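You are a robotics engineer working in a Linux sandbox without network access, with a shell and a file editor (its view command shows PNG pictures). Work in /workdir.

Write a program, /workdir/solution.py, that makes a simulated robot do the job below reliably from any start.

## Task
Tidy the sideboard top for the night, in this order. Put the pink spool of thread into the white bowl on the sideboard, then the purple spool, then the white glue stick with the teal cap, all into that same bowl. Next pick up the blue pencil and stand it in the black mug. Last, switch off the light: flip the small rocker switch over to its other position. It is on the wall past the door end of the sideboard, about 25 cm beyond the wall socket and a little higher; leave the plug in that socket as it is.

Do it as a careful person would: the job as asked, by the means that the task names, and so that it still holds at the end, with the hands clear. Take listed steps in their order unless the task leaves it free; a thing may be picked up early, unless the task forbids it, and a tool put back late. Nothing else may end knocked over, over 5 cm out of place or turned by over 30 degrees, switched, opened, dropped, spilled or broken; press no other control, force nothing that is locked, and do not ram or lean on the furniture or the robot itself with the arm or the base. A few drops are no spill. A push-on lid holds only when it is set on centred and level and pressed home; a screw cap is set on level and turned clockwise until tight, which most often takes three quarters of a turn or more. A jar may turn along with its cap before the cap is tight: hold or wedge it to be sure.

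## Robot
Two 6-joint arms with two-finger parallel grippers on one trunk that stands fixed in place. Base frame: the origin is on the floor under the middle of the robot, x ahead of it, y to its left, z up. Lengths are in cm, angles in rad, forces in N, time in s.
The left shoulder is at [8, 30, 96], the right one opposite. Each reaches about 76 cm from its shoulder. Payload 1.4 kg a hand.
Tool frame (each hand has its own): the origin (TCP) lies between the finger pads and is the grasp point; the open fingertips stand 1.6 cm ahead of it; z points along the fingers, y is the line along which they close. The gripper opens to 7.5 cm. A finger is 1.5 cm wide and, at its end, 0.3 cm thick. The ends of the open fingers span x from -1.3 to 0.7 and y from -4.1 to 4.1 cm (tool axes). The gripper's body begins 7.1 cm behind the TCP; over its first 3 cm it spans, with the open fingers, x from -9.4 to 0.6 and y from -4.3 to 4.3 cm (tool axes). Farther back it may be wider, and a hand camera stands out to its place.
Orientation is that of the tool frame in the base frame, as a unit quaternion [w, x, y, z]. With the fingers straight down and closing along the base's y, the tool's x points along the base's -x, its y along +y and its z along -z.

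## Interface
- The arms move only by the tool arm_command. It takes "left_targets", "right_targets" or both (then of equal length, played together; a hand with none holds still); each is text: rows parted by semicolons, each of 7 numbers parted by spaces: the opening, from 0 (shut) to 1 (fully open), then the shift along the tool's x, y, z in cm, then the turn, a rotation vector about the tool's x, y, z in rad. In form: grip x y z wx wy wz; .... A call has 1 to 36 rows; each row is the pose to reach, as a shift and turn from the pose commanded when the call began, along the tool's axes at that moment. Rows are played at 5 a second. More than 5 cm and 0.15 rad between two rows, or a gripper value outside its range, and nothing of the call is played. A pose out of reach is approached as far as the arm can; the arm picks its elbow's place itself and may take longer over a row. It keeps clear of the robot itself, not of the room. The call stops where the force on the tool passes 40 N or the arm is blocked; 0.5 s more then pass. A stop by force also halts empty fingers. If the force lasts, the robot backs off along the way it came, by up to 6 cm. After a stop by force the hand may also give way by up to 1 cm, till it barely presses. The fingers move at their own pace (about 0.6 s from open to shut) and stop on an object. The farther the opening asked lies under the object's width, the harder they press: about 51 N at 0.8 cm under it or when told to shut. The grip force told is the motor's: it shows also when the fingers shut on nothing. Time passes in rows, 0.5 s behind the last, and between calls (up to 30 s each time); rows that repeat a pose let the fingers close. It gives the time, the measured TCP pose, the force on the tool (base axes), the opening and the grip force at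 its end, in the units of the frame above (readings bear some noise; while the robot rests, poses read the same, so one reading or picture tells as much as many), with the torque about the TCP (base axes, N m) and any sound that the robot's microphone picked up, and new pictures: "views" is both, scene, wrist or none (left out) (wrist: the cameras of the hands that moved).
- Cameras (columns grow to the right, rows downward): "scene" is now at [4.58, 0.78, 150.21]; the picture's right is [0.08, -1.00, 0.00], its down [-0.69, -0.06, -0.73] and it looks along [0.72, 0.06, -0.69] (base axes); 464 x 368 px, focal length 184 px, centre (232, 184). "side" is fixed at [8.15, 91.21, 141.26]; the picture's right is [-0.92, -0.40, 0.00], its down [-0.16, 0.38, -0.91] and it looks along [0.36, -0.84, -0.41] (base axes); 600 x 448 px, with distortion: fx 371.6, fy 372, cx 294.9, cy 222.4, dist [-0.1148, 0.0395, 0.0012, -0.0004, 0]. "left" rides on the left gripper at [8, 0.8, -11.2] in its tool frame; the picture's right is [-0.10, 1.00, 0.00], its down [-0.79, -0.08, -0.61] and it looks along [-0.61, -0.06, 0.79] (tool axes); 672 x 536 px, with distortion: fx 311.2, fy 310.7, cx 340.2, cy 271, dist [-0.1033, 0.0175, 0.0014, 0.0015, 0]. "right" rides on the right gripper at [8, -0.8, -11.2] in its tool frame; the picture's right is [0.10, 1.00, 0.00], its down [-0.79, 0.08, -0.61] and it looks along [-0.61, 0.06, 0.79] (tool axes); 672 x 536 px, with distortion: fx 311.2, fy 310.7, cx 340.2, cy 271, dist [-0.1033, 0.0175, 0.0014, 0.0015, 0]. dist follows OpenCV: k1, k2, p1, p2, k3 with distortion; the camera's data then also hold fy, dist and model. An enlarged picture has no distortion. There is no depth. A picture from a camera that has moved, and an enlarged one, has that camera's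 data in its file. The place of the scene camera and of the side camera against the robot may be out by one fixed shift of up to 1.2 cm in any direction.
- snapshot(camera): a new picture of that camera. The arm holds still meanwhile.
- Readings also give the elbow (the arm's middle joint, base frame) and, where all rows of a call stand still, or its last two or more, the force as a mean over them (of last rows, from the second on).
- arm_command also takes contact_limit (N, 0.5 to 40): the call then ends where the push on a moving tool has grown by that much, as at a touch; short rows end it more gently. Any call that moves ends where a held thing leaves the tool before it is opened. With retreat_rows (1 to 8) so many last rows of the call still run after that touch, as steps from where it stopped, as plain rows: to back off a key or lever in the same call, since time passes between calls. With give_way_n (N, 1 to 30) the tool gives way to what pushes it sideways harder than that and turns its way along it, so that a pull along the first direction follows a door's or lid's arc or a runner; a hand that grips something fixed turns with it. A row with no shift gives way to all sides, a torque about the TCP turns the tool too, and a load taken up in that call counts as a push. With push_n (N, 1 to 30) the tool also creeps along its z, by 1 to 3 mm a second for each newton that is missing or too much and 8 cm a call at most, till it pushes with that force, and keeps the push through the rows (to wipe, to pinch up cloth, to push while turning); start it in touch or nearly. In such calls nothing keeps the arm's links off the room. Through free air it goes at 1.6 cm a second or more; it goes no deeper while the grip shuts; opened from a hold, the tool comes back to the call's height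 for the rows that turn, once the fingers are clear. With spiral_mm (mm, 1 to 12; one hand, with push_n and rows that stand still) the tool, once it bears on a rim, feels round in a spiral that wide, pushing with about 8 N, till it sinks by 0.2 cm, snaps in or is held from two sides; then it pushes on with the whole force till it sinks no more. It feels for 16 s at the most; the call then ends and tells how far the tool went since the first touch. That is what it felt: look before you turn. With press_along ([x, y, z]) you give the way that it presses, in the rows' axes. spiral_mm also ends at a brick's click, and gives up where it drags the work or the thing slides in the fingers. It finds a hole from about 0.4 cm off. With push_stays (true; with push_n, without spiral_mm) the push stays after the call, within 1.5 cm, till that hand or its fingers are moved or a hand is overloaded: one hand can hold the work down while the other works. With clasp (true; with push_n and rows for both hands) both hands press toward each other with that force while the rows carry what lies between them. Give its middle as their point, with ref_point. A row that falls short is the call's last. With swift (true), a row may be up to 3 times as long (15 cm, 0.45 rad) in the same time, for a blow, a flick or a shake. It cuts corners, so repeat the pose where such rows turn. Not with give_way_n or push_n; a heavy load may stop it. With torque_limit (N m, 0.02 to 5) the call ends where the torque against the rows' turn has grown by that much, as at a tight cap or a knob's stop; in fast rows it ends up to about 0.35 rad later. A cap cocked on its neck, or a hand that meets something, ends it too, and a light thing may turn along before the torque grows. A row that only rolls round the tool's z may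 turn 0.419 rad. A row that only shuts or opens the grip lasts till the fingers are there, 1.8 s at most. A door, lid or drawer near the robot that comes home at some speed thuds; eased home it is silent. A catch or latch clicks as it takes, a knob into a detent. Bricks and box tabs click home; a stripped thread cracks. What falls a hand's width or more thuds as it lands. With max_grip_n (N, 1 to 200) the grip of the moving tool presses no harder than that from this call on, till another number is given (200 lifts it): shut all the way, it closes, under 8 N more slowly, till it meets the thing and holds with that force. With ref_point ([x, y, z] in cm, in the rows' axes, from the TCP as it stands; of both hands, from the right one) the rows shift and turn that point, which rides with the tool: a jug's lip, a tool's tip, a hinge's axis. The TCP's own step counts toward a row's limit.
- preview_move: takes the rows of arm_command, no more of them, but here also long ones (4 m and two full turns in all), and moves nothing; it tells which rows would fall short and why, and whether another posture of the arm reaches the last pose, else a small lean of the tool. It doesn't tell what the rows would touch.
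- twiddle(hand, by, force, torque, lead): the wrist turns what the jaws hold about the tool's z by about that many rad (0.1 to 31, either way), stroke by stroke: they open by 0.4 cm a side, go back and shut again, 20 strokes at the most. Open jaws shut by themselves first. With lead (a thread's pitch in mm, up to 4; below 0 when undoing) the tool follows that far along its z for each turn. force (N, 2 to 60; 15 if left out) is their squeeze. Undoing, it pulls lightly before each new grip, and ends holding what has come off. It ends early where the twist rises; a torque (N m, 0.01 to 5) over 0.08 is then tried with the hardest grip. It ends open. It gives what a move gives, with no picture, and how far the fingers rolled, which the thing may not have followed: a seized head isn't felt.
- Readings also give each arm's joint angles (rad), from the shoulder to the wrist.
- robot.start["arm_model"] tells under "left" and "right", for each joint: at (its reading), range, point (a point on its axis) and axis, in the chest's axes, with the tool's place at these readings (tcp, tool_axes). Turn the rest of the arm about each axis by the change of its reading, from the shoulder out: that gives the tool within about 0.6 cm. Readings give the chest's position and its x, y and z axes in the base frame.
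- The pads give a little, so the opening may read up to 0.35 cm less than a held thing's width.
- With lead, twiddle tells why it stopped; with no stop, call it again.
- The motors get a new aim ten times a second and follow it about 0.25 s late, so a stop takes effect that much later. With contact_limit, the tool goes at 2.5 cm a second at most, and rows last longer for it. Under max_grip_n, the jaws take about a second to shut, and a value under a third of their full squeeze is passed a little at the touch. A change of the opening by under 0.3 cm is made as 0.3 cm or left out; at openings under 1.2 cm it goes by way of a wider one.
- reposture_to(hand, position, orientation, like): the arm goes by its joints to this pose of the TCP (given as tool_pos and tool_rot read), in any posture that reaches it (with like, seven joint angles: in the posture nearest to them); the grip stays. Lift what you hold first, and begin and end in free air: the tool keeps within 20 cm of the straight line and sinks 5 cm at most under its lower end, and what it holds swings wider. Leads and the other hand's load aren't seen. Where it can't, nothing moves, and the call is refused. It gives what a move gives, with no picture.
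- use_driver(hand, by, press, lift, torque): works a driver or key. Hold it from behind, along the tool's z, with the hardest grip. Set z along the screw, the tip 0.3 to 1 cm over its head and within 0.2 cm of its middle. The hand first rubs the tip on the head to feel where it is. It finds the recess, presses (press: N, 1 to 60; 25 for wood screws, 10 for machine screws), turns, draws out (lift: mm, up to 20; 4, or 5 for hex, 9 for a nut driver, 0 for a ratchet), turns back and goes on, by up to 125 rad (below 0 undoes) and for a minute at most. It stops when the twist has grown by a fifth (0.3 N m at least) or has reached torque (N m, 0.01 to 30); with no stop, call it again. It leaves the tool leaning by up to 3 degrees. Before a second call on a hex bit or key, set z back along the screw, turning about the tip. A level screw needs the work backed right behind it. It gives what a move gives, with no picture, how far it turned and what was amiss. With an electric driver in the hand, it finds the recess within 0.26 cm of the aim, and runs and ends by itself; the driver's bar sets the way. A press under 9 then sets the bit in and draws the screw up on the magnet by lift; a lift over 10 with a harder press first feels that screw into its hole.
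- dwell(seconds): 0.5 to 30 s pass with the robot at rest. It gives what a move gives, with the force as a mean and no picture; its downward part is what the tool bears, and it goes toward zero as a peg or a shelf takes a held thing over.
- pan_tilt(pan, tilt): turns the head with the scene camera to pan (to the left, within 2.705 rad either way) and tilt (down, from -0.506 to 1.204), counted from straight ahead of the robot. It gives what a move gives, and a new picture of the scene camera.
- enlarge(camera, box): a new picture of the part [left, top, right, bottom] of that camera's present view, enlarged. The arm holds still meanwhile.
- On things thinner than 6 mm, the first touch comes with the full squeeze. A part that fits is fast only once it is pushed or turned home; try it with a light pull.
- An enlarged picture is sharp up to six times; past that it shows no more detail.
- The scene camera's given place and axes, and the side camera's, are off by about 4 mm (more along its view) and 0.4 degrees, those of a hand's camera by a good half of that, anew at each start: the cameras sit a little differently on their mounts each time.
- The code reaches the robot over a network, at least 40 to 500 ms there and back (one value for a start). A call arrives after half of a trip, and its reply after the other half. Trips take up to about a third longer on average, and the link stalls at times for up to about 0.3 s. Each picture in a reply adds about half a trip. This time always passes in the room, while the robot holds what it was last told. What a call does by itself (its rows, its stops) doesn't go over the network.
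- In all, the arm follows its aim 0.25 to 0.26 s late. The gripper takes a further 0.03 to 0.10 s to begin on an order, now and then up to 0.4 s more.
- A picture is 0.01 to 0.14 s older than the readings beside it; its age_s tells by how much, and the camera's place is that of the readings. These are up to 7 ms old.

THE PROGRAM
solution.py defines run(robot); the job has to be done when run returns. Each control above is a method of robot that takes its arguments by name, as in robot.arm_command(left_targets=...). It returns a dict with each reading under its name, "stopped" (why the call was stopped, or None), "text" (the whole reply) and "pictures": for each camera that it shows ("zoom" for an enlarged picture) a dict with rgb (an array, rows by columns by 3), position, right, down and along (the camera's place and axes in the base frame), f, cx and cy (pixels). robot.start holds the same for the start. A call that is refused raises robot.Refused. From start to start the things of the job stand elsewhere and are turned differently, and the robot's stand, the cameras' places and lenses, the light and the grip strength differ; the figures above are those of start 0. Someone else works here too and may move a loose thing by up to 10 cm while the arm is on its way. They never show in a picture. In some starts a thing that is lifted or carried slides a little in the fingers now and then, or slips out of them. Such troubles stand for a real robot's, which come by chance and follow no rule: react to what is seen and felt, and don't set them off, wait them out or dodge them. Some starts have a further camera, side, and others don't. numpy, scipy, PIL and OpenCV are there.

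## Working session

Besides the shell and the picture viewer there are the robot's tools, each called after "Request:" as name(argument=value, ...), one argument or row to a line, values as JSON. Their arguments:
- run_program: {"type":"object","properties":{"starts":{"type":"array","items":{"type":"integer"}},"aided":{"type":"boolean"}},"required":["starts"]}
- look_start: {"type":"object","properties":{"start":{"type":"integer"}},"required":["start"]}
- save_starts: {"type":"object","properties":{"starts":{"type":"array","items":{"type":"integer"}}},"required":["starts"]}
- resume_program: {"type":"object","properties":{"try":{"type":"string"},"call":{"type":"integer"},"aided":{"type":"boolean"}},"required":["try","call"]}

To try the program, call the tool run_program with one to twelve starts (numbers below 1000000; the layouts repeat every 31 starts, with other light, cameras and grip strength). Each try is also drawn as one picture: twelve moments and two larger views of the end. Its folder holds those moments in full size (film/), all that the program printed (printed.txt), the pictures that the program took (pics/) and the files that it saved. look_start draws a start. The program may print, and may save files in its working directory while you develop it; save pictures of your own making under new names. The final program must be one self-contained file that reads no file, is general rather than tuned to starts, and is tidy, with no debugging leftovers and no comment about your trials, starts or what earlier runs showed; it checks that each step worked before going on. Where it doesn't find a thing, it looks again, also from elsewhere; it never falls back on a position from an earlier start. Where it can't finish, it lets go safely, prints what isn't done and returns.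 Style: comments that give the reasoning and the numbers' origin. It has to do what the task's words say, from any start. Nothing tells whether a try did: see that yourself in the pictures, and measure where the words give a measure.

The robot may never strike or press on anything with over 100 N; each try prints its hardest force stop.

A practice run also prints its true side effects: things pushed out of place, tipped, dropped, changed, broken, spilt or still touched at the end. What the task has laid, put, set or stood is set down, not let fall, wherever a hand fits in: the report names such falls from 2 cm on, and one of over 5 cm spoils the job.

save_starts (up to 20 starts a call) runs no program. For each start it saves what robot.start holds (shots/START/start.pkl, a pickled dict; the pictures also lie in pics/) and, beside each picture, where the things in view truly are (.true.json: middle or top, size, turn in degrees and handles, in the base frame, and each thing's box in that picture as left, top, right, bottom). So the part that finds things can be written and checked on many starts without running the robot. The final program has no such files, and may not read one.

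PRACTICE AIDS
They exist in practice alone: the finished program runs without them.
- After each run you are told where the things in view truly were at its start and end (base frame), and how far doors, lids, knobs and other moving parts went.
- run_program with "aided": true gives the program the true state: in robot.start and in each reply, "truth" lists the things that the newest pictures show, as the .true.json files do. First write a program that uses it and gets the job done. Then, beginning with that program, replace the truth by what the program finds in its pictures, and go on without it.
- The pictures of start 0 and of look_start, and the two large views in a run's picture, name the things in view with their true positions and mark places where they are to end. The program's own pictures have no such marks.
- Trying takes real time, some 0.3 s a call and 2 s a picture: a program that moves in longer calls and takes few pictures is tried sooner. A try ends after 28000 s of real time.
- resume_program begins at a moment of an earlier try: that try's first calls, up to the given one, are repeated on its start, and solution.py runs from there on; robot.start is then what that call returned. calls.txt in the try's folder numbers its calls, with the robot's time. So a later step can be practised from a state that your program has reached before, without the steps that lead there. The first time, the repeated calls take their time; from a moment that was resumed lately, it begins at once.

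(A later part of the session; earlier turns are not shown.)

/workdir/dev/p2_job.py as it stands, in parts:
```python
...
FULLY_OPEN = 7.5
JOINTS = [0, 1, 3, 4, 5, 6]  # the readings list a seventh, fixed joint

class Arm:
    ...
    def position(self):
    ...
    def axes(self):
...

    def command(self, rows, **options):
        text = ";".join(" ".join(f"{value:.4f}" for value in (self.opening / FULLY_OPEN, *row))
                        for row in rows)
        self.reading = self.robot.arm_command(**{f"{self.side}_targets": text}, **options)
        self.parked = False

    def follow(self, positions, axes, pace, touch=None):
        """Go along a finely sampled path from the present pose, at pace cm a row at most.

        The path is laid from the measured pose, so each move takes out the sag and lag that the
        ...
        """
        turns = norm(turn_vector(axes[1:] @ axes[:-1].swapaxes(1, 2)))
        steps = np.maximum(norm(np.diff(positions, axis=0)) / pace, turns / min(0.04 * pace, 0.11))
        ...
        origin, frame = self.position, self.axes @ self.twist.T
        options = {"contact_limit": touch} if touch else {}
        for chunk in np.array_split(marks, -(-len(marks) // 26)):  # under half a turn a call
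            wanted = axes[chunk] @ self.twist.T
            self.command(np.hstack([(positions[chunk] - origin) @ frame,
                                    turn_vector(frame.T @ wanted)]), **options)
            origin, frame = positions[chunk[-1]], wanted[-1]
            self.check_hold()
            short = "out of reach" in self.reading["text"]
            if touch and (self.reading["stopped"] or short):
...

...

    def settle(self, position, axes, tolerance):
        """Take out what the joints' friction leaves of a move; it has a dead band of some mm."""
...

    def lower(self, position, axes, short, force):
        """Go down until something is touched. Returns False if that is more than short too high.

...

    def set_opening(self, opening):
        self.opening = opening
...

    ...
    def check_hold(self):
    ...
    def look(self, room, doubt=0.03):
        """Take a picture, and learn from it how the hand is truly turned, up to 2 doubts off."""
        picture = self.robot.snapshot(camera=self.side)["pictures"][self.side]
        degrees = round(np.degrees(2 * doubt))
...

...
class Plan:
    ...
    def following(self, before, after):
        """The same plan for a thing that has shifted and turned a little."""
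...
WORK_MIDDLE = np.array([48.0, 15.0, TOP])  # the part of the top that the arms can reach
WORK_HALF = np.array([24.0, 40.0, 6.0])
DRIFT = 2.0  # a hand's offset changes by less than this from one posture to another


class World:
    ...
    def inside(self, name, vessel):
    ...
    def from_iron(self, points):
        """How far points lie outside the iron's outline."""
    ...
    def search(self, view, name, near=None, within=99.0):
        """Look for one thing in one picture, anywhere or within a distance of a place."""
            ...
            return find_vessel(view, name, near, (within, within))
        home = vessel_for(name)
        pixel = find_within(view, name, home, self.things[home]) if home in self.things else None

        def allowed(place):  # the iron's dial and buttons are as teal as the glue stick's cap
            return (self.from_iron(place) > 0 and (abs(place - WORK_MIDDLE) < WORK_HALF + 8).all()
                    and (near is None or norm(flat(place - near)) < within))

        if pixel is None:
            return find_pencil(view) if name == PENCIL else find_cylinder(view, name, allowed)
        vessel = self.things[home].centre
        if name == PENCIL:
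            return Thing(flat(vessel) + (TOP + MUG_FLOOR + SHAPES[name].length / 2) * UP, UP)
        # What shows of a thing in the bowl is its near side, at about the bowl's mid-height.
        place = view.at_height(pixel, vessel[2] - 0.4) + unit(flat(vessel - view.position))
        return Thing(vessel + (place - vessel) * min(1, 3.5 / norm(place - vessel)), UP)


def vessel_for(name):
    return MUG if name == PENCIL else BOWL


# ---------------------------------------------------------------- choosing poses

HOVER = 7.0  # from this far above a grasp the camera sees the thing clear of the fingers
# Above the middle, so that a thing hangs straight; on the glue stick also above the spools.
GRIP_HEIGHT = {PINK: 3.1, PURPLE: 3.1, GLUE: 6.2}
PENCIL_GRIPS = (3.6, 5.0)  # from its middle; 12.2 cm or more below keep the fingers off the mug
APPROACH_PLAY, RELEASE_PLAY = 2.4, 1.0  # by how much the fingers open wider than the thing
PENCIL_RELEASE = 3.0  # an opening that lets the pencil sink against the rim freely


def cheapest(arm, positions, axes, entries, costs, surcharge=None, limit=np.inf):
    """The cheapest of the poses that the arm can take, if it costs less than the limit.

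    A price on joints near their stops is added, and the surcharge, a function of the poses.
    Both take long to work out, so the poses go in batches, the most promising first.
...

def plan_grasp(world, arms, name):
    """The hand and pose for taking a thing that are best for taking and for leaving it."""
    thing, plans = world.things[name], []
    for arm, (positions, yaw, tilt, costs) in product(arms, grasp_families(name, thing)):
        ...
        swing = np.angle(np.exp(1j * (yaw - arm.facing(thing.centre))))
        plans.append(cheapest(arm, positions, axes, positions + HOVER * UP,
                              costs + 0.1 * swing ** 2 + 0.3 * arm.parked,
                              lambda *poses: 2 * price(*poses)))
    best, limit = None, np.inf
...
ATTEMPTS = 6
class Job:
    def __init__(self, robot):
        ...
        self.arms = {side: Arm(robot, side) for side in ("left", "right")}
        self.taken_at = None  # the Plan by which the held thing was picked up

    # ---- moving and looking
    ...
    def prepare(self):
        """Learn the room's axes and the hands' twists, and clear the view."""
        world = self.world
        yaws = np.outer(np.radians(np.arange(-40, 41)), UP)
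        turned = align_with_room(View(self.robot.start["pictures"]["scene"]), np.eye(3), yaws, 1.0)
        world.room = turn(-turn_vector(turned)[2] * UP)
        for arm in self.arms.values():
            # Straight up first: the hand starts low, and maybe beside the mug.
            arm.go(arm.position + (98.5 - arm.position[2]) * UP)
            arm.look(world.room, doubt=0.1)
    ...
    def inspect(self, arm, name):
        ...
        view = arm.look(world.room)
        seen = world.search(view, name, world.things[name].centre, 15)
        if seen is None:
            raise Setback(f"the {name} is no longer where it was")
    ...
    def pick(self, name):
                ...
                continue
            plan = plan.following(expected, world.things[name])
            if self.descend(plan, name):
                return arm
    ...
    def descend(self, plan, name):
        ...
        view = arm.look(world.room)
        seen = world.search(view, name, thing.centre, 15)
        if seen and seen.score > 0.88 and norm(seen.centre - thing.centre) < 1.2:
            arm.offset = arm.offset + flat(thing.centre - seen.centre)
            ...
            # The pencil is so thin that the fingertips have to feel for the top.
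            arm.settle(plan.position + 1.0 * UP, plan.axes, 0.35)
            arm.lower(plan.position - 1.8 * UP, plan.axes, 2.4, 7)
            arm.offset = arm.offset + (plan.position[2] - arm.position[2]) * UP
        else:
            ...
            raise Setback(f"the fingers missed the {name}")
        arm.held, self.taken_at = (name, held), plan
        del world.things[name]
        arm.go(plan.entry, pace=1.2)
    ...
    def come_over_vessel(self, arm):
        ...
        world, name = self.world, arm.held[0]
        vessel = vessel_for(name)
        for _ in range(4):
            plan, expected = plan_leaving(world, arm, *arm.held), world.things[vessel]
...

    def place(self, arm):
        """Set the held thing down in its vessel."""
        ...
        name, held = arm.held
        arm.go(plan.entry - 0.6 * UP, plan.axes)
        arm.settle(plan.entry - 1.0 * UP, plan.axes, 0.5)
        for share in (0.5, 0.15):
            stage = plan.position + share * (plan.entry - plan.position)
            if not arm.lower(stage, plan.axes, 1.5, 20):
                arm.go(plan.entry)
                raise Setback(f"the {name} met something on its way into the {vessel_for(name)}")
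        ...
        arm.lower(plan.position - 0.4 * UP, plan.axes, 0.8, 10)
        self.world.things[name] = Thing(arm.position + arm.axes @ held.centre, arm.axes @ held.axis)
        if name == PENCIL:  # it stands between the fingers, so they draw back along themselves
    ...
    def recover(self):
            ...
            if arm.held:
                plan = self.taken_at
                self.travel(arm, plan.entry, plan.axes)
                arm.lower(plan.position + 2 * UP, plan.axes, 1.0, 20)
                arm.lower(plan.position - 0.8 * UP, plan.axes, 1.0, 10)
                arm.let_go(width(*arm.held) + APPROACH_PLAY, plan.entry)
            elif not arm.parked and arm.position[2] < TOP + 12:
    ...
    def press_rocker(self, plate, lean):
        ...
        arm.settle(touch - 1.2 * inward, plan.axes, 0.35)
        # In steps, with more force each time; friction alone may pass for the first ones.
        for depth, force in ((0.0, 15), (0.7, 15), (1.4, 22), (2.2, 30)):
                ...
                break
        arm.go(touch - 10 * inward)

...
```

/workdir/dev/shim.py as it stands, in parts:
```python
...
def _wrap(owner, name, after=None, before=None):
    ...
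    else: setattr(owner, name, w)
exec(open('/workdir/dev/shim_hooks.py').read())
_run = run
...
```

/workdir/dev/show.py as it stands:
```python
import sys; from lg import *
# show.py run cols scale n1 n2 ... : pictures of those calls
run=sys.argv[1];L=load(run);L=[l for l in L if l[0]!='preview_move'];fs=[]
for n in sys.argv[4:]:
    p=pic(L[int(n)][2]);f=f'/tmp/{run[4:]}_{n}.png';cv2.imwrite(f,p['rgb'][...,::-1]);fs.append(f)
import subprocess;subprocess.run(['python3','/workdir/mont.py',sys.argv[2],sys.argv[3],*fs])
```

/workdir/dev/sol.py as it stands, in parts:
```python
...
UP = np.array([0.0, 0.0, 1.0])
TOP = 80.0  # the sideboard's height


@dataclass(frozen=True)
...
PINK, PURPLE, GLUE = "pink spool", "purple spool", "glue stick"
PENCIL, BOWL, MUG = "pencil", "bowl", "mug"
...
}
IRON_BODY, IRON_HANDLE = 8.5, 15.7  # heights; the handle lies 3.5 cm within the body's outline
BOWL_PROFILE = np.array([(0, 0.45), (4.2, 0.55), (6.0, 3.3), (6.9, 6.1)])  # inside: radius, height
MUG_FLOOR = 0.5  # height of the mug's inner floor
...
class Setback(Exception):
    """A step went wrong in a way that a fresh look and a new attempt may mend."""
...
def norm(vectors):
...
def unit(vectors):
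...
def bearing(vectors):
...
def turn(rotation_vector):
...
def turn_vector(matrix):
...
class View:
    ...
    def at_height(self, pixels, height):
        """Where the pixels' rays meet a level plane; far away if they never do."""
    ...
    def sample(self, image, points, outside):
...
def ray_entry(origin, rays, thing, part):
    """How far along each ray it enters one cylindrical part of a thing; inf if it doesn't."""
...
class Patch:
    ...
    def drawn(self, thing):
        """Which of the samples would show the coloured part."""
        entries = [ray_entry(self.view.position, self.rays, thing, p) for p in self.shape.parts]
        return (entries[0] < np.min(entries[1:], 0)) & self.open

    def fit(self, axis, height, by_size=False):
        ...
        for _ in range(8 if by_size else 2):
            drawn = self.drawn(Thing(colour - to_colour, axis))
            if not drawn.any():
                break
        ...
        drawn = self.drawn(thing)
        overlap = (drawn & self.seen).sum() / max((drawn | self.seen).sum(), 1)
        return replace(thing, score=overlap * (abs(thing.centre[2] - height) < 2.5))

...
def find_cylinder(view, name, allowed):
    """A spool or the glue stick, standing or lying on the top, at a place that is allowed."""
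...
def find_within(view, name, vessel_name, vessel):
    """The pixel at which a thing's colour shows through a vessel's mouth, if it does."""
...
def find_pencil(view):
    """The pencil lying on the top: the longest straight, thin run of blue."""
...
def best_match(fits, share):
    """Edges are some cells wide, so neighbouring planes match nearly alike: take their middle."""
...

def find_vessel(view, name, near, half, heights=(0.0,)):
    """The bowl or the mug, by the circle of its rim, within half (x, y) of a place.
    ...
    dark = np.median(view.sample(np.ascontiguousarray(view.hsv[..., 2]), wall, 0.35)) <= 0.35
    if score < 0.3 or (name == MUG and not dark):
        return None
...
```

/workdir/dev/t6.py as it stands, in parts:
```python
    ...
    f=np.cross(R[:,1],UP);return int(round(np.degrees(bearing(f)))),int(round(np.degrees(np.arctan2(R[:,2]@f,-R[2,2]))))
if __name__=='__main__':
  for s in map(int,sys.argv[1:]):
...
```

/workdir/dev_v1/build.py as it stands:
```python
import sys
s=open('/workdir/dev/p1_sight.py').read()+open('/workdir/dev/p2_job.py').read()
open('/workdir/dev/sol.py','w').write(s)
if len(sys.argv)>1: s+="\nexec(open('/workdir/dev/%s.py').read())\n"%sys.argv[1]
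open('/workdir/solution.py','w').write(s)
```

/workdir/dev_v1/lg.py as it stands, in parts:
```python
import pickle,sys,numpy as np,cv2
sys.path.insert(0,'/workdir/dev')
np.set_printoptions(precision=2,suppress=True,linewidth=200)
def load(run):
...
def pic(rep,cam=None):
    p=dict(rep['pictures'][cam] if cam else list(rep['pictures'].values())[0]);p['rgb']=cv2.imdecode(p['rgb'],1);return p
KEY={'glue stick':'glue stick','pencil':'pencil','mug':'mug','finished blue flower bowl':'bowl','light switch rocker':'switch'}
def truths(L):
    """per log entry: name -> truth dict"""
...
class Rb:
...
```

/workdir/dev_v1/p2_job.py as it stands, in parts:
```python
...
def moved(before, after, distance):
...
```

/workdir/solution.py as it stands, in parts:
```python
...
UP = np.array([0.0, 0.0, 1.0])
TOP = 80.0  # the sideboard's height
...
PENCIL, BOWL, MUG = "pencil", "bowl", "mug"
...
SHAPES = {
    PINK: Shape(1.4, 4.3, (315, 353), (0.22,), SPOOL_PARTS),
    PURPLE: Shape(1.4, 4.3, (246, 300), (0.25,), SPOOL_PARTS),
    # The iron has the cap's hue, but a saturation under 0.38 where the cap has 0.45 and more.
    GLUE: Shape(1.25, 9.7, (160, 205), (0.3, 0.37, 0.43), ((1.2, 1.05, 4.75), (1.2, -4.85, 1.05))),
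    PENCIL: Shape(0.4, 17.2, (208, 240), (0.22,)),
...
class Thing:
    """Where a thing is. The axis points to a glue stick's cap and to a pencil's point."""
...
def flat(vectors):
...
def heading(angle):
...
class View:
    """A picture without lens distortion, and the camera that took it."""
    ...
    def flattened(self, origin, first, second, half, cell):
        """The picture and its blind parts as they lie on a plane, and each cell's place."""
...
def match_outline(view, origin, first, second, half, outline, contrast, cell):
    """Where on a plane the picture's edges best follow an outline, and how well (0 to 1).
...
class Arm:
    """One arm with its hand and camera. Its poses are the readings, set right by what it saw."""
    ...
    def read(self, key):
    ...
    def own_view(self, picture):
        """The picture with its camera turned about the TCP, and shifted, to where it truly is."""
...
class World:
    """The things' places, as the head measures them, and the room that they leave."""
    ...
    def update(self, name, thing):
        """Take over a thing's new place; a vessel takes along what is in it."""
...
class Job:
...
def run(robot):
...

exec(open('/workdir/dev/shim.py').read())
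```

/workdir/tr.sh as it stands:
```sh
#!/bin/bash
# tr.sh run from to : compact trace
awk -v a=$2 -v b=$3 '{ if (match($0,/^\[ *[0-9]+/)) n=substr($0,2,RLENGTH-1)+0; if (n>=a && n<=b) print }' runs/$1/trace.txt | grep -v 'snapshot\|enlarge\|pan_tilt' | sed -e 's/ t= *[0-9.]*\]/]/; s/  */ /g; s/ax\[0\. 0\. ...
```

View /workdir/m.png

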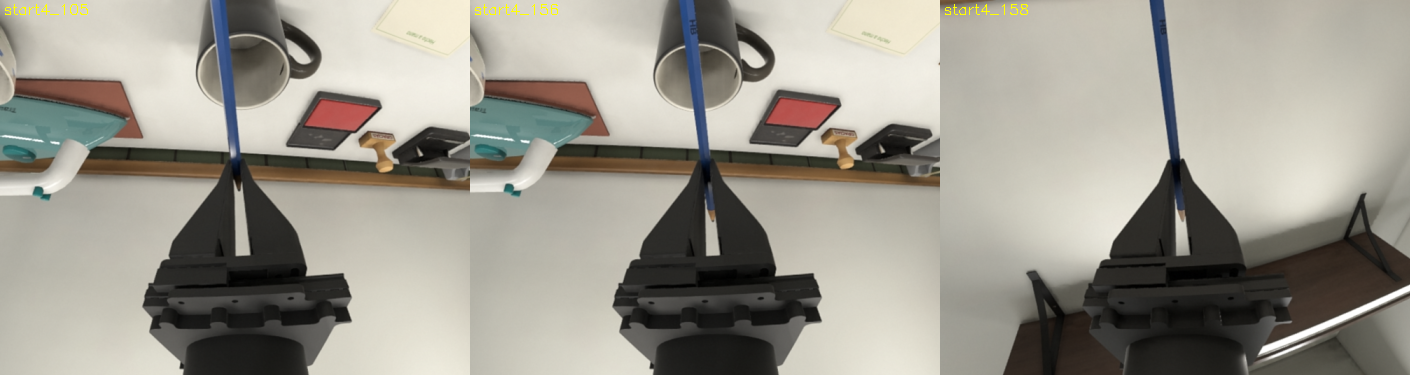

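```bash
cd /workdir; cat > dev/replay.py <<'EOF'
"""replay(run): re-executes the run's own solution on its log; returns the state at every picture"""
import copy, os, types, sys
from lg import *
class End(BaseException): pass
def replay(run, upto=10**9):
    cache=f'/workdir/runs/{run}/states.pkl'
    L=[l for l in load(run) if l[0]!='preview_move']
    if os.path.exists(cache): return L,pickle.load(open(cache,'rb'))
    src=open(f'/workdir/runs/{run}/solution.py').read().split("\nexec(open(")[0]
    m=types.ModuleType('old');sys.modules['old']=m;exec(src,m.__dict__)
    def dec(r):
        r=dict(r)
        if r.get('pictures'): r['pictures']={c:pic(r,c) for c in r['pictures']}
        return r
    S={'n':0};states={}
    def snap():
        j=S.get('job')
        if not j: return
        tt=lambda t:(t.centre.copy(),t.axis.copy(),t.score)
        states[S['n']]=dict(things={k:tt(t) for k,t in j.world.things.items()},iron=j.world.iron,room=j.world.room,wall=j.world.wall and tt(j.world.wall),
          arms={k:dict(twist=a.twist,offset=a.offset,opening=a.opening,located=a.located,parked=a.parked,held=a.held and (a.held[0],tt(a.held[1])),reading={q:v for q,v in a.reading.items() if q not in('pictures','truth')}) for k,a in j.arms.items()})
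    class Fake:
        class Refused(Exception): pass
        start=dec(L[0][2])
        def __getattr__(s,name):
            def f(**k):
                if S['n'] not in states: snap()
                S['n']+=1
                if S['n']>=len(L) or L[S['n']][0]!=name: print('diverged at',S['n']);raise End
                return dec(L[S['n']][2])
            return f
    oi=m.Job.__init__
    def init(s,r): oi(s,r);S['job']=s
    m.Job.__init__=init
    ol=m.Arm.look
    def look(a,*x,**k): v=ol(a,*x,**k);snap();return v
    m.Arm.look=look
    m.print=lambda *a:None
    try: m.run(Fake())
    except End: pass
    pickle.dump(states,open(cache,'wb'))
    return L,states
def restore(L,states,n):
    """world, arms and view (of call n's picture) in the present code"""
    import sol
    st=states[n];T=lambda t:sol.Thing(*t)
    w=sol.World();w.things={k:T(t) for k,t in st['things'].items()};w.iron=st['iron'];w.room=st['room'];w.wall=st['wall'] and T(st['wall'])
    arms={}
    for k,d in st['arms'].items():
        a=sol.Arm(Rb(L[0][2]),k);a.__dict__.update(d);a.held=d['held'] and (d['held'][0],T(d['held'][1]));arms[k]=a
    cam=L[n][1].get('camera','scene');view=None
    if L[n][2].get('pictures'):
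        p=pic(L[n][2]);view=arms[cam].own_view(p) if cam in arms else sol.View(p)
    return w,arms,view
if __name__=='__main__':
    for r in sys.argv[1:]: replay(r)
EOF
(python3 dev/replay.py 008_start1 008_start2 & python3 dev/replay.py 008_start3 008_start4; wait)
cat > /tmp/q.py <<'EOF'
import sys; sys.path.insert(0,'/workdir/dev')
from replay import *; from sol import *
L,S=replay('008_start4')
for n in (105,127,156):
    w,arms,view=restore(L,S,n);shape=SHAPES[MUG]
    angles = np.linspace(0, 2 * np.pi, 180, endpoint=False)
    for rad in (3.5,3.85):
      circle = np.column_stack([rad * heading(angles)[:, :2], angles])
      print(n,rad,[(e,round(s,2)) for e in np.arange(-3,3.1,.5) for p,s in [match_outline(view, flat(w.things[MUG].centre) + (TOP + shape.length + e) * UP,*np.eye(3)[:2], (12,12), circle, .05, 0.15)]])
    im,bl,_=view.flattened(flat(w.things[MUG].centre)+89.5*UP,*np.eye(3)[:2],(8,8),.04);im[bl]*=.6
    cv2.imwrite(f'/tmp/f{n}.png',im[...,::-1])
EOF
python3 /tmp/q.py | sed 's/np.float64//g'; python3 mont.py 3 1 /tmp/f105.png /tmp/f127.png /tmp/f156.png
```

```text
105 3.5 [((-3.0), 0.5), ((-2.5), 0.49), ((-2.0), 0.5), ((-1.5), 0.56), ((-1.0), 0.56), ((-0.5), 0.59), ((0.0), 0.56), ((0.5), 0.56), ((1.0), 0.44), ((1.5), 0.45), ((2.0), 0.44), ((2.5), 0.45), ((3.0), 0.42)]
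105 3.85 [((-3.0), 0.55), ((-2.5), 0.57), ((-2.0), 0.62), ((-1.5), 0.59), ((-1.0), 0.58), ((-0.5), 0.48), ((0.0), 0.39), ((0.5), 0.4), ((1.0), 0.42), ((1.5), 0.41), ((2.0), 0.4), ((2.5), 0.39), ((3.0), 0.34)]
127 3.5 [((-3.0), 0.41), ((-2.5), 0.41), ((-2.0), 0.43), ((-1.5), 0.49), ((-1.0), 0.54), ((-0.5), 0.61), ((0.0), 0.55), ((0.5), 0.53), ((1.0), 0.44), ((1.5), 0.42), ((2.0), 0.44), ((2.5), 0.46), ((3.0), 0.45)]
127 3.85 [((-3.0), 0.53), ((-2.5), 0.6), ((-2.0), 0.65), ((-1.5), 0.53), ((-1.0), 0.51), ((-0.5), 0.48), ((0.0), 0.38), ((0.5), 0.39), ((1.0), 0.43), ((1.5), 0.41), ((2.0), 0.42), ((2.5), 0.4), ((3.0), 0.38)]
156 3.5 [((-3.0), 0.38), ((-2.5), 0.4), ((-2.0), 0.46), ((-1.5), 0.54), ((-1.0), 0.54), ((-0.5), 0.61), ((0.0), 0.55), ((0.5), 0.51), ((1.0), 0.44), ((1.5), 0.41), ((2.0), 0.44), ((2.5), 0.45), ((3.0), 0.44)]
156 3.85 [((-3.0), 0.55), ((-2.5), 0.56), ((-2.0), 0.65), ((-1.5), 0.54), ((-1.0), 0.52), ((-0.5), 0.46), ((0.0), 0.39), ((0.5), 0.39), ((1.0), 0.43), ((1.5), 0.4), ((2.0), 0.41), ((2.5), 0.41), ((3.0), 0.38)][ WARN:0@0.430] global loadsave.cpp:1063 imwrite_ Unsupported depth image for selected encoder is fallbacked to CV_8U.
```

View /workdir/m.png

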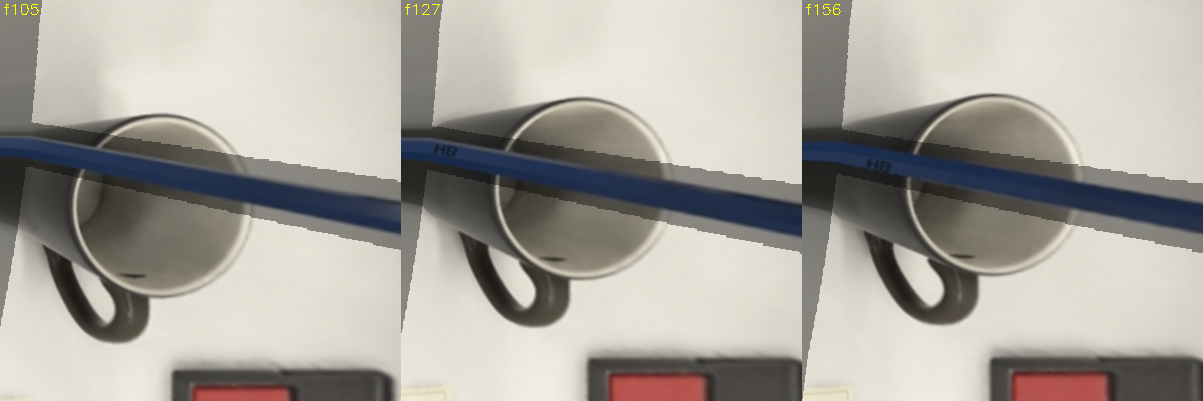

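```bash
cd /workdir; for s in 2 3; do ./tr.sh 008_start$s 0 125 | grep 'register\|measure\|size_up\|leave\|plan_grasp' | sed 's/ from .*//; s/moved=False //' | cut -c1-110; echo; done
```

```text
[ 12] plan_grasp right [ 56.72 -13.69 83.1 ] yt(30, 50) $1.34 
[ 14] measure bowl: [54.56 4.14 82.16] s0.92 err[ 0.56 -0.86 -0.84] 
[ 14] register bowl offset=[0.04 0.36 0.89] 
[ 17] size_up pink spool: [ 57.11 -12.9 81.52] s0.94 err[ 0.81 0.1 -0.58]
[ 17] register pink spool offset=[-0.1 -0.27 1.52] 
[ 26] measure bowl: [54.39 3.84 83.65] s0.91 err[ 0.39 -1.16 0.65] 
[ 26] register bowl offset=[0.07 0.28 0.92] 
[ 28] measure bowl: [54.68 5.13 82.66] s0.86 err[ 0.68 0.13 -0.34] 
[ 28] register bowl offset=[-0.01 -0.35 1.31] 
[ 28] leave right [55.63 6.31 83.65] yt(55, 50) $1.00 
[ 39] plan_grasp left [40.21 -4.23 83.1 ] yt(-40, 40) $1.00 
[ 41] measure bowl: [53.82 4.49 82.97] s0.82 err[-0.18 -0.51 -0.03] 
[ 41] register bowl offset=[0.78 0.01 0.08] 
[ 44] size_up purple spool: [40.68 -4.79 82.44] s0.93 err[ 0.68 -0.89 0.34]
[ 44] register purple spool offset=[ 0.55 0.37 -0.21] 
[ 44] plan_grasp left [40.21 -4.23 83.1 ] yt(-40, 20) $0.68 
[ 47] size_up purple spool: [40.32 -4.25 81.8 ] s0.93 err[ 0.32 -0.35 -0.3 ]
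[ 47] register purple spool offset=[0.67 0.2 0.15] 
[ 47] plan_grasp left [40.21 -4.23 83.1 ] yt(-40, 20) $0.65 
[ 50] size_up purple spool: [40.65 -4.29 82.06] s0.94 err[ 0.65 -0.39 -0.04]
[ 50] register purple spool offset=[0.46 0.07 0.24] 
[ 59] measure bowl: [54.45 4.93 83.3 ] s0.85 err[ 0.45 -0.07 0.3 ] 
[ 59] register bowl offset=[ 0.56 -0.26 -0.01] 
[ 59] leave left [52.16 4.47 83.77] yt(12, 20) $0.88 
[ 69] plan_grasp left [ 42.29 -14.21 86.2 ] yt(-50, 40) $0.36 
[ 73] size_up glue stick: [ 42.21 -14.73 85.17] s0.95 err[ 0.21 -0.83 0.37]
[ 73] register glue stick offset=[ 0.83 0.03 -0.34] 
[ 82] measure bowl: [54.6 5.4 83.05] s0.74 err[0.6 0.4 0.05] 
[ 82] register bowl offset=[ 0.61 -0.4 -0.33] 
[ 82] leave left [56.26 3.53 86.69] yt(-28, 40) $0.06 
[ 93] plan_grasp left [44.47 29.9 81.76] yt(70, -20) $0.71 
[ 95] register pencil offset=[ 0.35 -0.09 -0.33] 
[104] measure mug: [59.06 29.25 84.16] s0.68 err[ 0.94 -0.28 -0.54] 
[104] register mug offset=[-0.54 -0.27 0.42] 
[106] measure mug: None 
[108] leave left [59.97 29.22 93.79] yt(-1, 56) $0.00 

[ 12] plan_grasp left [37.17 -7.08 83.1 ] yt(-50, 20) $0.49 
[ 14] measure bowl: [46.05 11.25 82.85] s0.88 err[-0.05 -0.45 -0.15] 
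[ 14] register bowl offset=[0.3 0.45 0.2 ] 
[ 17] size_up pink spool: [37.56 -7.3 82.67] s0.93 err[0.36 0. 0.57]
[ 17] register pink spool offset=[ 0.1 0.44 -0.32] 
[ 26] measure bowl: [46.54 12.15 82.89] s0.87 err[ 0.44 0.45 -0.11] 
[ 26] register bowl offset=[-0.07 0.02 -0.16] 
[ 26] leave left [43.78 11.72 83.51] yt(-4, 20) $0.29 
[ 37] plan_grasp right [43.73 -1.02 83.1 ] yt(30, 40) $1.00 
[ 39] measure bowl: [46.35 13.02 84.07] s0.86 err[0.25 1.32 1.07] 
[ 39] register bowl offset=[ 0. -1.32 -1.02] 
[ 42] size_up purple spool: [44.52 -1.07 82.16] s0.94 err[ 0.72 -0.17 0.06]
[ 42] register purple spool offset=[-0.53 -1.13 -1.03] 
[ 51] measure bowl: [45.75 11.55 83.55] s0.93 err[-0.35 -0.15 0.55] 
[ 51] register bowl offset=[ 0.12 -1.09 -1.53] 
[ 51] leave right [47.31 13.5 83.8 ] yt(46, 40) $0.52 
[ 66] plan_grasp right [50.41 -5.21 86.2 ] yt(30, 40) $1.29 
[ 69] size_up glue stick: [51.48 -5.38 84.14] s0.95 err[ 0.98 -0.28 -0.66]
[ 69] register glue stick offset=[-0.7 -0.77 -0.82] 
[ 78] measure bowl: [45.5 12.06 83.63] s0.83 err[-0.6 0.36 0.63] 
[ 78] register bowl offset=[ 0.24 -1.15 -1.4 ] 
[ 78] leave right [46.32 9. 86.63] yt(86, 40) $1.28 
[ 90] plan_grasp left [33.92 13.43 81.76] yt(-102, -20) $0.72 
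[ 92] register pencil offset=[ 0.17 0.39 -0.16] 
[102] measure mug: [48.87 36.75 84.15] s0.66 err[ 0.87 0.53 -0.55] 
[102] register mug offset=[-0.68 -0.33 0.53] 
[104] measure mug: None 
[106] leave left [49.77 36.25 93.87] yt(8, 55) $0.00 
```

```bash
cd /workdir; cat > /tmp/q.py <<'EOF'
import sys; sys.path.insert(0,'/workdir/dev')
from replay import *; from sol import *
L,S=replay('008_start2')
for n in (43,46,49):
    w,arms,view=restore(L,S,n)
    for o,k in w.things.items():
        f=w.search(view,o,k.centre,11)
        if f: print(n,o,k.centre,f.centre,f.axis,round(f.score,2),round(norm(f.centre-view.position)))
EOF
python3 /tmp/q.py; python3 dev/show.py 008_start2 3 0.6 43 46 49
```

```text
43 bowl [54.6   4.5  83.05] [55.65  4.5  83.05] [0. 0. 1.] 0.82 27
43 pink spool [55.41  6.77 82.65] [57.76  5.99 82.8 ] [0. 0. 1.] 1.0 29
43 purple spool [40.44 -4.42 82.15] [40.9  -5.02 82.15] [0. 0. 1.] 0.93 18
43 glue stick [ 42.47 -14.4   84.85] [ 44.69 -18.73  83.91] [0. 0. 1.] 0.97 29
46 bowl [54.6   4.5  83.05] [54.15  4.95 83.05] [0. 0. 1.] 0.91 27
46 pink spool [55.41  6.77 82.65] [55.58  7.21 82.65] [0. 0. 1.] 1.0 29
46 purple spool [40.44 -4.42 82.15] [40.17 -4.04 82.15] [0. 0. 1.] 0.93 20
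46 glue stick [ 44.46 -18.37  83.62] [ 45.29 -18.33  81.25] [ 0.21 -0.98 -0.  ] 0.97 31
49 bowl [54.6   4.5  83.05] [54.75  5.25 83.05] [0. 0. 1.] 0.84 27
49 pink spool [55.41  6.77 82.65] [55.98  7.2  82.65] [0. 0. 1.] 1.0 29
49 purple spool [40.44 -4.42 82.15] [40.58 -4.25 82.15] [0. 0. 1.] 0.94 20
```

View /workdir/m.png

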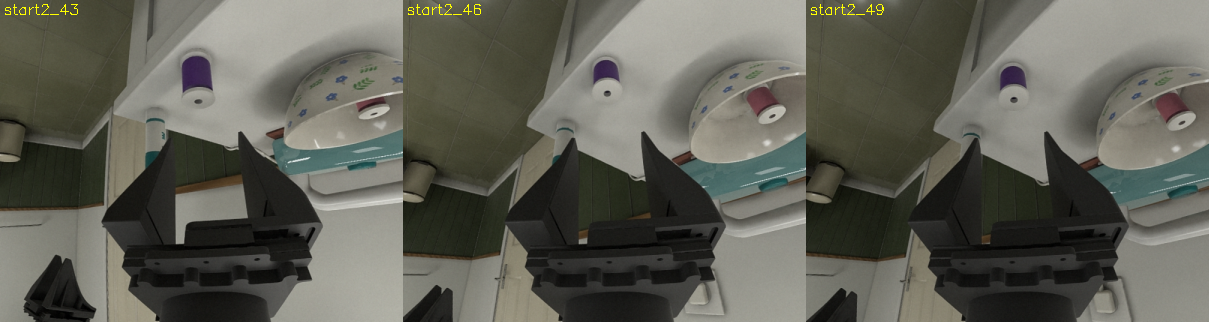

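```bash
cd /workdir; cat > dev/ed.py <<'EOF'
class Ed:
    def __init__(s,p): s.p='/workdir/dev/'+p; s.s=open(s.p).read()
    def rep(s,a,b):
        assert s.s.count(a)==1,(s.s.count(a),a); s.s=s.s.replace(a,b)
    def cut(s,a,b,new):
        assert s.s.count(a)==1,(s.s.count(a),a); i=s.s.index(a); j=s.s.index(b,i); s.s=s.s[:i]+new+s.s[j:]
    def save(s): open(s.p,'w').write(s.s)
EOF
cd dev; python3 - <<'EOF'
from ed import Ed
e=Ed('p1_sight.py')
e.rep('''        """Which of the samples would show the coloured part."""
        entries = [ray_entry(self.view.position, self.rays, thing, p) for p in self.shape.parts]
        return (entries[0] < np.min(entries[1:], 0)) & self.open
''','''        """Which of the samples would show the coloured part, if the hand hid none of it."""
        entries = [ray_entry(self.view.position, self.rays, thing, p) for p in self.shape.parts]
        return entries[0] < np.min(entries[1:], 0)
''')
e.rep('''            drawn = self.drawn(Thing(colour - to_colour, axis))
''','''            drawn = self.drawn(Thing(colour - to_colour, axis)) & self.open
''')
e.rep('''        overlap = (drawn & self.seen).sum() / max((drawn | self.seen).sum(), 1)
''','''        # A sliver fits nearly anywhere, so what is hidden counts as half a miss.
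        weights = np.where(self.open, 1.0, 0.5)
        overlap = (drawn & self.seen).sum() / max(weights[drawn | self.seen].sum(), 1)
''')
e.rep('''def find_vessel(view, name, near, half, heights=(0.0,)):''','''def circle(radius, count):
    angles = np.linspace(0, 2 * np.pi, count, endpoint=False)
    return np.column_stack([radius * heading(angles)[:, :2], angles])


def find_spool_top(view, near):
    """A standing spool close to a place, by its white end with the dark bore.

    That still shows where the bowl's rim or a neighbour hides the thread.
    """
    shape = SHAPES[PINK]
    outline = np.vstack([circle(shape.radius, 50), circle(SPOOL_BORE, 50)])
    top, score = match_outline(view, flat(near) + (TOP + shape.length) * UP, *np.eye(3)[:2],
                               (DRIFT, DRIFT), outline, 0.012, 0.06)
    value = np.ascontiguousarray(view.hsv[..., 2])
    bore, end = (np.median(view.sample(value, top + circle(radius, 12) * [1, 1, 0], 0))
                 for radius in (0.1, 0.9))
    found = score > 0.55 and bore < 0.6 * end
    return Thing(top - shape.length / 2 * UP, UP, 0.9) if found else None


def find_vessel(view, name, near, half, heights=(0.0,)):''')
e.cut('''    angles = np.linspace(0, 2 * np.pi, 180, endpoint=False)
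''','''    if score < 0.3 or (name == MUG''','''    # The bowl is white on white. The mug's black glaze ends within its rounded rim, at 3.7 cm.
    radius, contrast = (shape.radius, 0.006) if name == BOWL else (3.7, 0.05)
    rim, score = best_match([match_outline(view, flat(near) + (TOP + shape.length + extra) * UP,
                                           *np.eye(3)[:2], half, circle(radius, 180), contrast, 0.15)
                             for extra in heights], 0.94)
    # The mug's wall is black on the camera's side, but for glints and what is in front of it.
    facing = bearing(view.position - rim) + np.linspace(-1.0, 1.0, 15)
    wall = rim + shape.radius * heading(facing) - 2.5 * UP
    dark = np.mean(view.sample(np.ascontiguousarray(view.hsv[..., 2]), wall, 0) < 0.4) > 0.3
''')
e.rep('''IRON_BODY, IRON''','''SPOOL_BORE = 0.3  # its radius
IRON_BODY, IRON''')
e.rep('''TOP = 80.0  # the sideboard's height
''','''TOP = 80.0  # the sideboard's height
DRIFT = 2.0  # a hand's error changes by less than this from one posture to another
''')
e.save()
e=Ed('p2_job.py')
e.rep('''DRIFT = 2.0  # a hand's offset changes by less than this from one posture to another
''','')
e.save()
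EOF
cd ..; python3 dev/build.py shim
cat > /tmp/q.py <<'EOF'
import sys; sys.path.insert(0,'/workdir/dev')
from replay import *; from sol import *
import sol
for run in sys.argv[1:]:
  L,S=replay(run);T=truths(L)
  for n,(name,k,r) in enumerate(L):
    if name!='snapshot' or n<10: continue
    w,arms,view=restore(L,S,n);a=arms[k['camera']]
    for o in (PINK,PURPLE):
        t=w.things.get(o)
        if t is None or w.inside(o,BOWL) or norm(flat(t.centre-a.position))>3: continue
        f=w.search(view,o,t.centre,15);out=[]
        for rb in (.25,.3,.35):
            top,score=match_outline(view, flat(t.centre) + 84.3 * UP, *np.eye(3)[:2],(2,2), np.vstack([circle(1.4, 50), circle(rb, 50)]), 0.012, 0.06);out.append(round(score,2))
        g=find_spool_top(view,t.centre)
        print(run[4:],n,o[:3],f'z{a.position[2]:.0f}',f and ((f.centre-t.centre)[:2],round(float(f.score),2)),out,g and (g.centre-t.centre)[:2])
EOF
python3 /tmp/q.py 008_start{1,2,3,4} | sed 's/array//'
```

```text
start1 16 pin z90 (([0.09, 0.2 ]), 0.92) [0.69, 0.79, 0.8] [0.12 0.24]
start1 20 pin z86 (([ 0.12, -0.04]), 0.92) [0.68, 0.75, 0.75] [ 0.06 -0.06]
start1 40 pur z91 None [0.07, 0.07, 0.07] None
start1 48 pur z90 None [0.83, 0.87, 0.87] [ 0.36 -0.6 ]
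start1 57 pur z90 None [0.82, 0.84, 0.83] [ 0.36 -0.6 ]
start1 66 pur z90 None [0.84, 0.86, 0.86] [ 0.36 -0.6 ]
start1 75 pur z90 None [0.83, 0.86, 0.85] [ 0.36 -0.6 ]
start1 84 pur z90 None [0.86, 0.88, 0.88] [ 0.36 -0.6 ]
start2 16 pin z91 (([-0.58,  0.14]), 0.87) [0.65, 0.66, 0.65] [-0.9  -0.06]
start2 20 pin z86 (([0.04, 0.1 ]), 0.92) [0.59, 0.58, 0.55] None
start2 43 pur z90 (([ 0.46, -0.59]), 0.93) [0.58, 0.64, 0.65] [ 0.48 -0.6 ]
start2 46 pur z91 (([-0.28,  0.39]), 0.93) [0.55, 0.65, 0.66] [-0.36  0.48]
start2 49 pur z91 (([0.14, 0.17]), 0.94) [0.54, 0.65, 0.67] [0.06 0.24]
start2 53 pur z86 (([ 0.06, -0.11]), 0.95) [0.69, 0.76, 0.77] [ 0.06 -0.12]
start3 16 pin z90 (([ 0.39, -0.22]), 0.94) [0.61, 0.64, 0.65] [ 0.3  -0.24]
start3 20 pin z86 (([-0.02, -0.03]), 0.93) [0.64, 0.7, 0.67] [-0.12  0.12]
start3 41 pur z89 (([ 0.51, -0.2 ]), 0.95) [0.63, 0.67, 0.68] [ 0.48 -0.24]
start3 45 pur z86 (([-0.04,  0.1 ]), 0.92) [0.5, 0.56, 0.57] None
start4 16 pin z90 (([ 0.19, -0.12]), 0.91) [0.74, 0.83, 0.83] [ 0.06 -0.24]
start4 20 pin z85 (([-0.09,  0.08]), 0.94) [0.54, 0.7, 0.72] None
start4 44 pur z90 (([0.6 , 0.47]), 0.92) [0.76, 0.77, 0.76] [0.48 0.6 ]
start4 48 pur z86 (([ 0.19, -0.02]), 0.94) [0.64, 0.65, 0.64] [0.18 0.06]
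```

```bash
cd /workdir/dev; python3 - <<'EOF'
from ed import Ed
e=Ed('p1_sight.py'); e.rep('SPOOL_BORE = 0.3 ','SPOOL_BORE = 0.32 '); e.save()
e=Ed('p2_job.py')
e.rep('''    def command(self, rows, **options):''','''    def command(self, rows):''')
e.rep('''": text}, **options)''','''": text})''')
e.cut('''    def follow(self, positions, axes, pace, touch=None):''','''        turns = norm(''','''    def follow(self, positions, axes, pace):
        """Go along a finely sampled path from the present pose, at pace cm a row at most.

        The path is laid from the measured pose, so each move takes out the sag and lag that the
        one before has left.
        """
''')
e.rep('''        options = {"contact_limit": touch} if touch else {}
''','')
e.rep('''turn_vector(frame.T @ wanted)]), **options)''','''turn_vector(frame.T @ wanted)]))''')
e.cut('''            short = "out of reach" in self.reading["text"]''','''    def settle(''','''            if self.reading["stopped"] or "out of reach" in self.reading["text"]:
                raise Setback(f"the {self.side} arm stopped: {self.reading['stopped'] or 'too far'}")

    def go(self, position, axes=None, pace=1.5):
        """Move in a straight line."""
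        share = np.linspace(0, 1, 300)[:, None]
        swing = np.zeros(3) if axes is None else turn_vector(axes @ self.axes.T)
        self.follow(self.position + share * (position - self.position),
                    turn(share * swing) @ self.axes, pace)

''')
e.cut('''    def lower(self, position''','''    def set_opening''','''    def feel(self, line, way, most, give=0.9):
        """Go on through a point, by most at most, until something holds the hand back or clicks.

        The joints' friction reads like a force of up to 20 N, which drowns a light touch. But
        they are soft, about 4 N a cm, so a touch shows as a lag of give behind the command.
        That lag is taken back, or the hand would lurch on when it lets go.
        """
        start = self.position

        def shift(vector):
            self.command(np.outer([0.35, 0.7, 1], [*vector @ self.axes @ self.twist.T, 0, 0, 0]))

        for asked in np.arange(FEEL_STEP, most + give, FEEL_STEP):
            shift(FEEL_STEP * way + 0.5 * np.cross(way, np.cross(line - self.position, way)))
            lag = asked - (self.position - start) @ way
            if self.reading["stopped"] or "click" in str(self.reading.get("heard")):
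                break
            if lag > give:
                shift(-lag * way)
                break
        self.check_hold()

''')
e.rep('''JOINTS = [0''','''FEEL_STEP = 0.7
JOINTS = [0''')
e.cut('''        home = vessel_for(name)
        pixel''','''def vessel_for''','''
        def allowed(place):  # the iron's dial and buttons are as teal as the glue stick's cap
            return (self.from_iron(place) > 0 and (abs(place - WORK_MIDDLE) < WORK_HALF + 8).all()
                    and (near is None or norm(flat(place - near)) < within))

        found = find_pencil(view) if name == PENCIL else find_cylinder(view, name, allowed)
        home = vessel_for(name)
        pixel = find_within(view, name, home, self.things[home]) if home in self.things else None
        if pixel is None:
            return found
        vessel = self.things[home].centre
        if name == PENCIL:
            return Thing(flat(vessel) + (TOP + MUG_FLOOR + SHAPES[name].length / 2) * UP, UP)
        # The glue stick is taller than the bowl, so it may also show in front of the mouth.
        if found and found.score > 0.8 and norm(flat(found.centre - vessel)) > SHAPES[BOWL].radius:
            return found
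        # What shows of a thing in the bowl is its near side, at about the height of its colour.
        height = TOP + SHAPES[name].length / 2 + np.mean(SHAPES[name].parts[0][1:]) + 0.5
        place = flat(view.at_height(pixel, height) - vessel) + unit(flat(vessel - view.position))
        place *= min(1, 3.5 / norm(place))
        return Thing(flat(vessel) + place + (TOP + 0.5 + SHAPES[name].length / 2) * UP, UP)

    def find_again(self, view, name):
        """Look for a thing at its known place, and as far round it as it may have been moved."""
        known = self.things[name]
        seen = self.search(view, name, known.centre, 15)
        if name in (PINK, PURPLE) and known.upright and not (seen and seen.score > 0.85):
            return find_spool_top(view, known.centre) or seen
        return seen


''')
e.rep('''def plan_grasp(world, arms, name):
    """The hand and pose for taking a thing that are best for taking and for leaving it."""
''','''def plan_grasp(world, arms, name, failed=()):
    """The hand and pose for taking a thing that are best for taking and for leaving it.

    Poses turned like one of the failed plans cost extra, so that a mishap isn't just repeated.
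    """
''')
e.rep('''        plans.append(cheapest(arm, positions, axes, positions + HOVER * UP,
                              costs + 0.1 * swing ** 2 + 0.3 * arm.parked,
''','''        costs = costs + 0.1 * swing ** 2 + 0.3 * arm.parked
        for plan in failed:
            costs += 2 * np.exp(-(norm(turn_vector(axes @ plan.axes.T)) / 0.35) ** 2)
        plans.append(cheapest(arm, positions, axes, positions + HOVER * UP, costs,
''')
e.rep('''        self.taken_at = None  # the Plan by which the held thing was picked up
''','''        self.tried = []  # the Plans by which a hand went for the present thing, the latest last
''')
e.rep('''        seen = world.search(view, name, world.things[name].centre, 15)
''','''        seen = world.find_again(view, name)
''')
e.rep('''        world = self.world
        for _ in range(5):
            plan, expected = plan_grasp(world, self.arms.values(), name), world.things[name]
            if plan is None:
                raise Setback(f"there is no free way to grasp the {name}")
            arm = plan.arm
''','''        world, failed = self.world, list(self.tried)
        for _ in range(5):
            plan, expected = plan_grasp(world, self.arms.values(), name, failed), world.things[name]
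            if plan is None:
                raise Setback(f"there is no free way to grasp the {name}")
            self.tried.append(plan)
            arm = plan.arm
''')
e.rep('''            plan = plan.following(expected, world.things[name])
''','''            plan = self.tried[-1] = plan.following(expected, world.things[name])
''')
e.rep('''        seen = world.search(view, name, thing.centre, 15)
''','''        seen = world.find_again(view, name)
''')
e.rep('''            arm.settle(plan.position + 1.0 * UP, plan.axes, 0.35)
            arm.lower(plan.position - 1.8 * UP, plan.axes, 2.4, 7)
''','''            arm.feel(plan.position, -UP, 3.2)
''')
e.rep('''        arm.held, self.taken_at = (name, held), plan
''','''        arm.held = name, held
''')
e.cut('''        arm.go(plan.entry - 0.6 * UP, plan.axes)
''','''        self.world.things[name] = Thing(arm.position''','''        arm.go(plan.entry - 0.6 * UP, plan.axes)
        arm.settle(plan.entry - 1.0 * UP, plan.axes, 0.5)
        if not self.set_down(plan):
            arm.go(plan.entry)
            raise Setback(f"the {name} met something on its way into the {vessel_for(name)}")
''')
e.rep('''    def place(self, arm):''','''    @staticmethod
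    def set_down(plan):
        """Lower the held thing until it rests. Returns False if it does so much too early."""
        arm, rise = plan.arm, plan.entry - plan.position
        # Stages of about 3 cm bound the force on anything that is in the way to some 12 N.
        for above in np.linspace(rise[2], 1.5, round(rise[2] / 3) + 1)[1:]:
            arm.go(plan.position + rise * above / rise[2], plan.axes, 0.7)
            if arm.position[2] > plan.position[2] + above + 1.5:
                return False
        arm.feel(plan.position, -UP, 4.0)
        return True

    def place(self, arm):''')
e.rep('''                plan = self.taken_at
''','''                plan = self.tried[-1]
''')
e.rep('''                arm.lower(plan.position + 2 * UP, plan.axes, 1.0, 20)
                arm.lower(plan.position - 0.8 * UP, plan.axes, 1.0, 10)
''','''                self.set_down(plan)
''')
e.rep('''        vessel = vessel_for(name)
        for attempt in range(ATTEMPTS + 1):''','''        vessel, self.tried = vessel_for(name), []
        for attempt in range(ATTEMPTS + 1):''')
e.cut('''        # In steps, with more force each time;''','''        arm.go(touch - 10 * inward)''','''        arm.feel(touch, inward, 3.5, give=2.5)  # some 10 N at most
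''')
e.save()
e=Ed('shim_hooks.py')
e.s+='''_wrap(Arm, 'feel', before=lambda a, l, w, m, **k: f'feel line={l}', after=lambda r, a, l, w, m, **k: f'feel ended {(a.position - l) @ w:.2f} past')
_wrap(globals(), 'find_spool_top', after=lambda r, v, n: f'spool_top {r and r.centre - n}')
'''
e.save()
EOF
cd ..; python3 dev/build.py shim; python3 -m pyflakes dev/sol.py 2>/dev/null; python3 dev/t6.py 1
```

```text
 1 | l (-20,40) 1.6>(-1,30) 1.2 $1.9 [-2.3  0. ] | l (-80,20) 2.1>(-61,20) 1.0 $0.9 [ 1.1 -2. ] | l (-50,20) 5.5>(-21,20) 1.4 $0.3 [1.1 2. ] | l (96,10) 1.8>(32,86) 2.3 $1.3 1s
```

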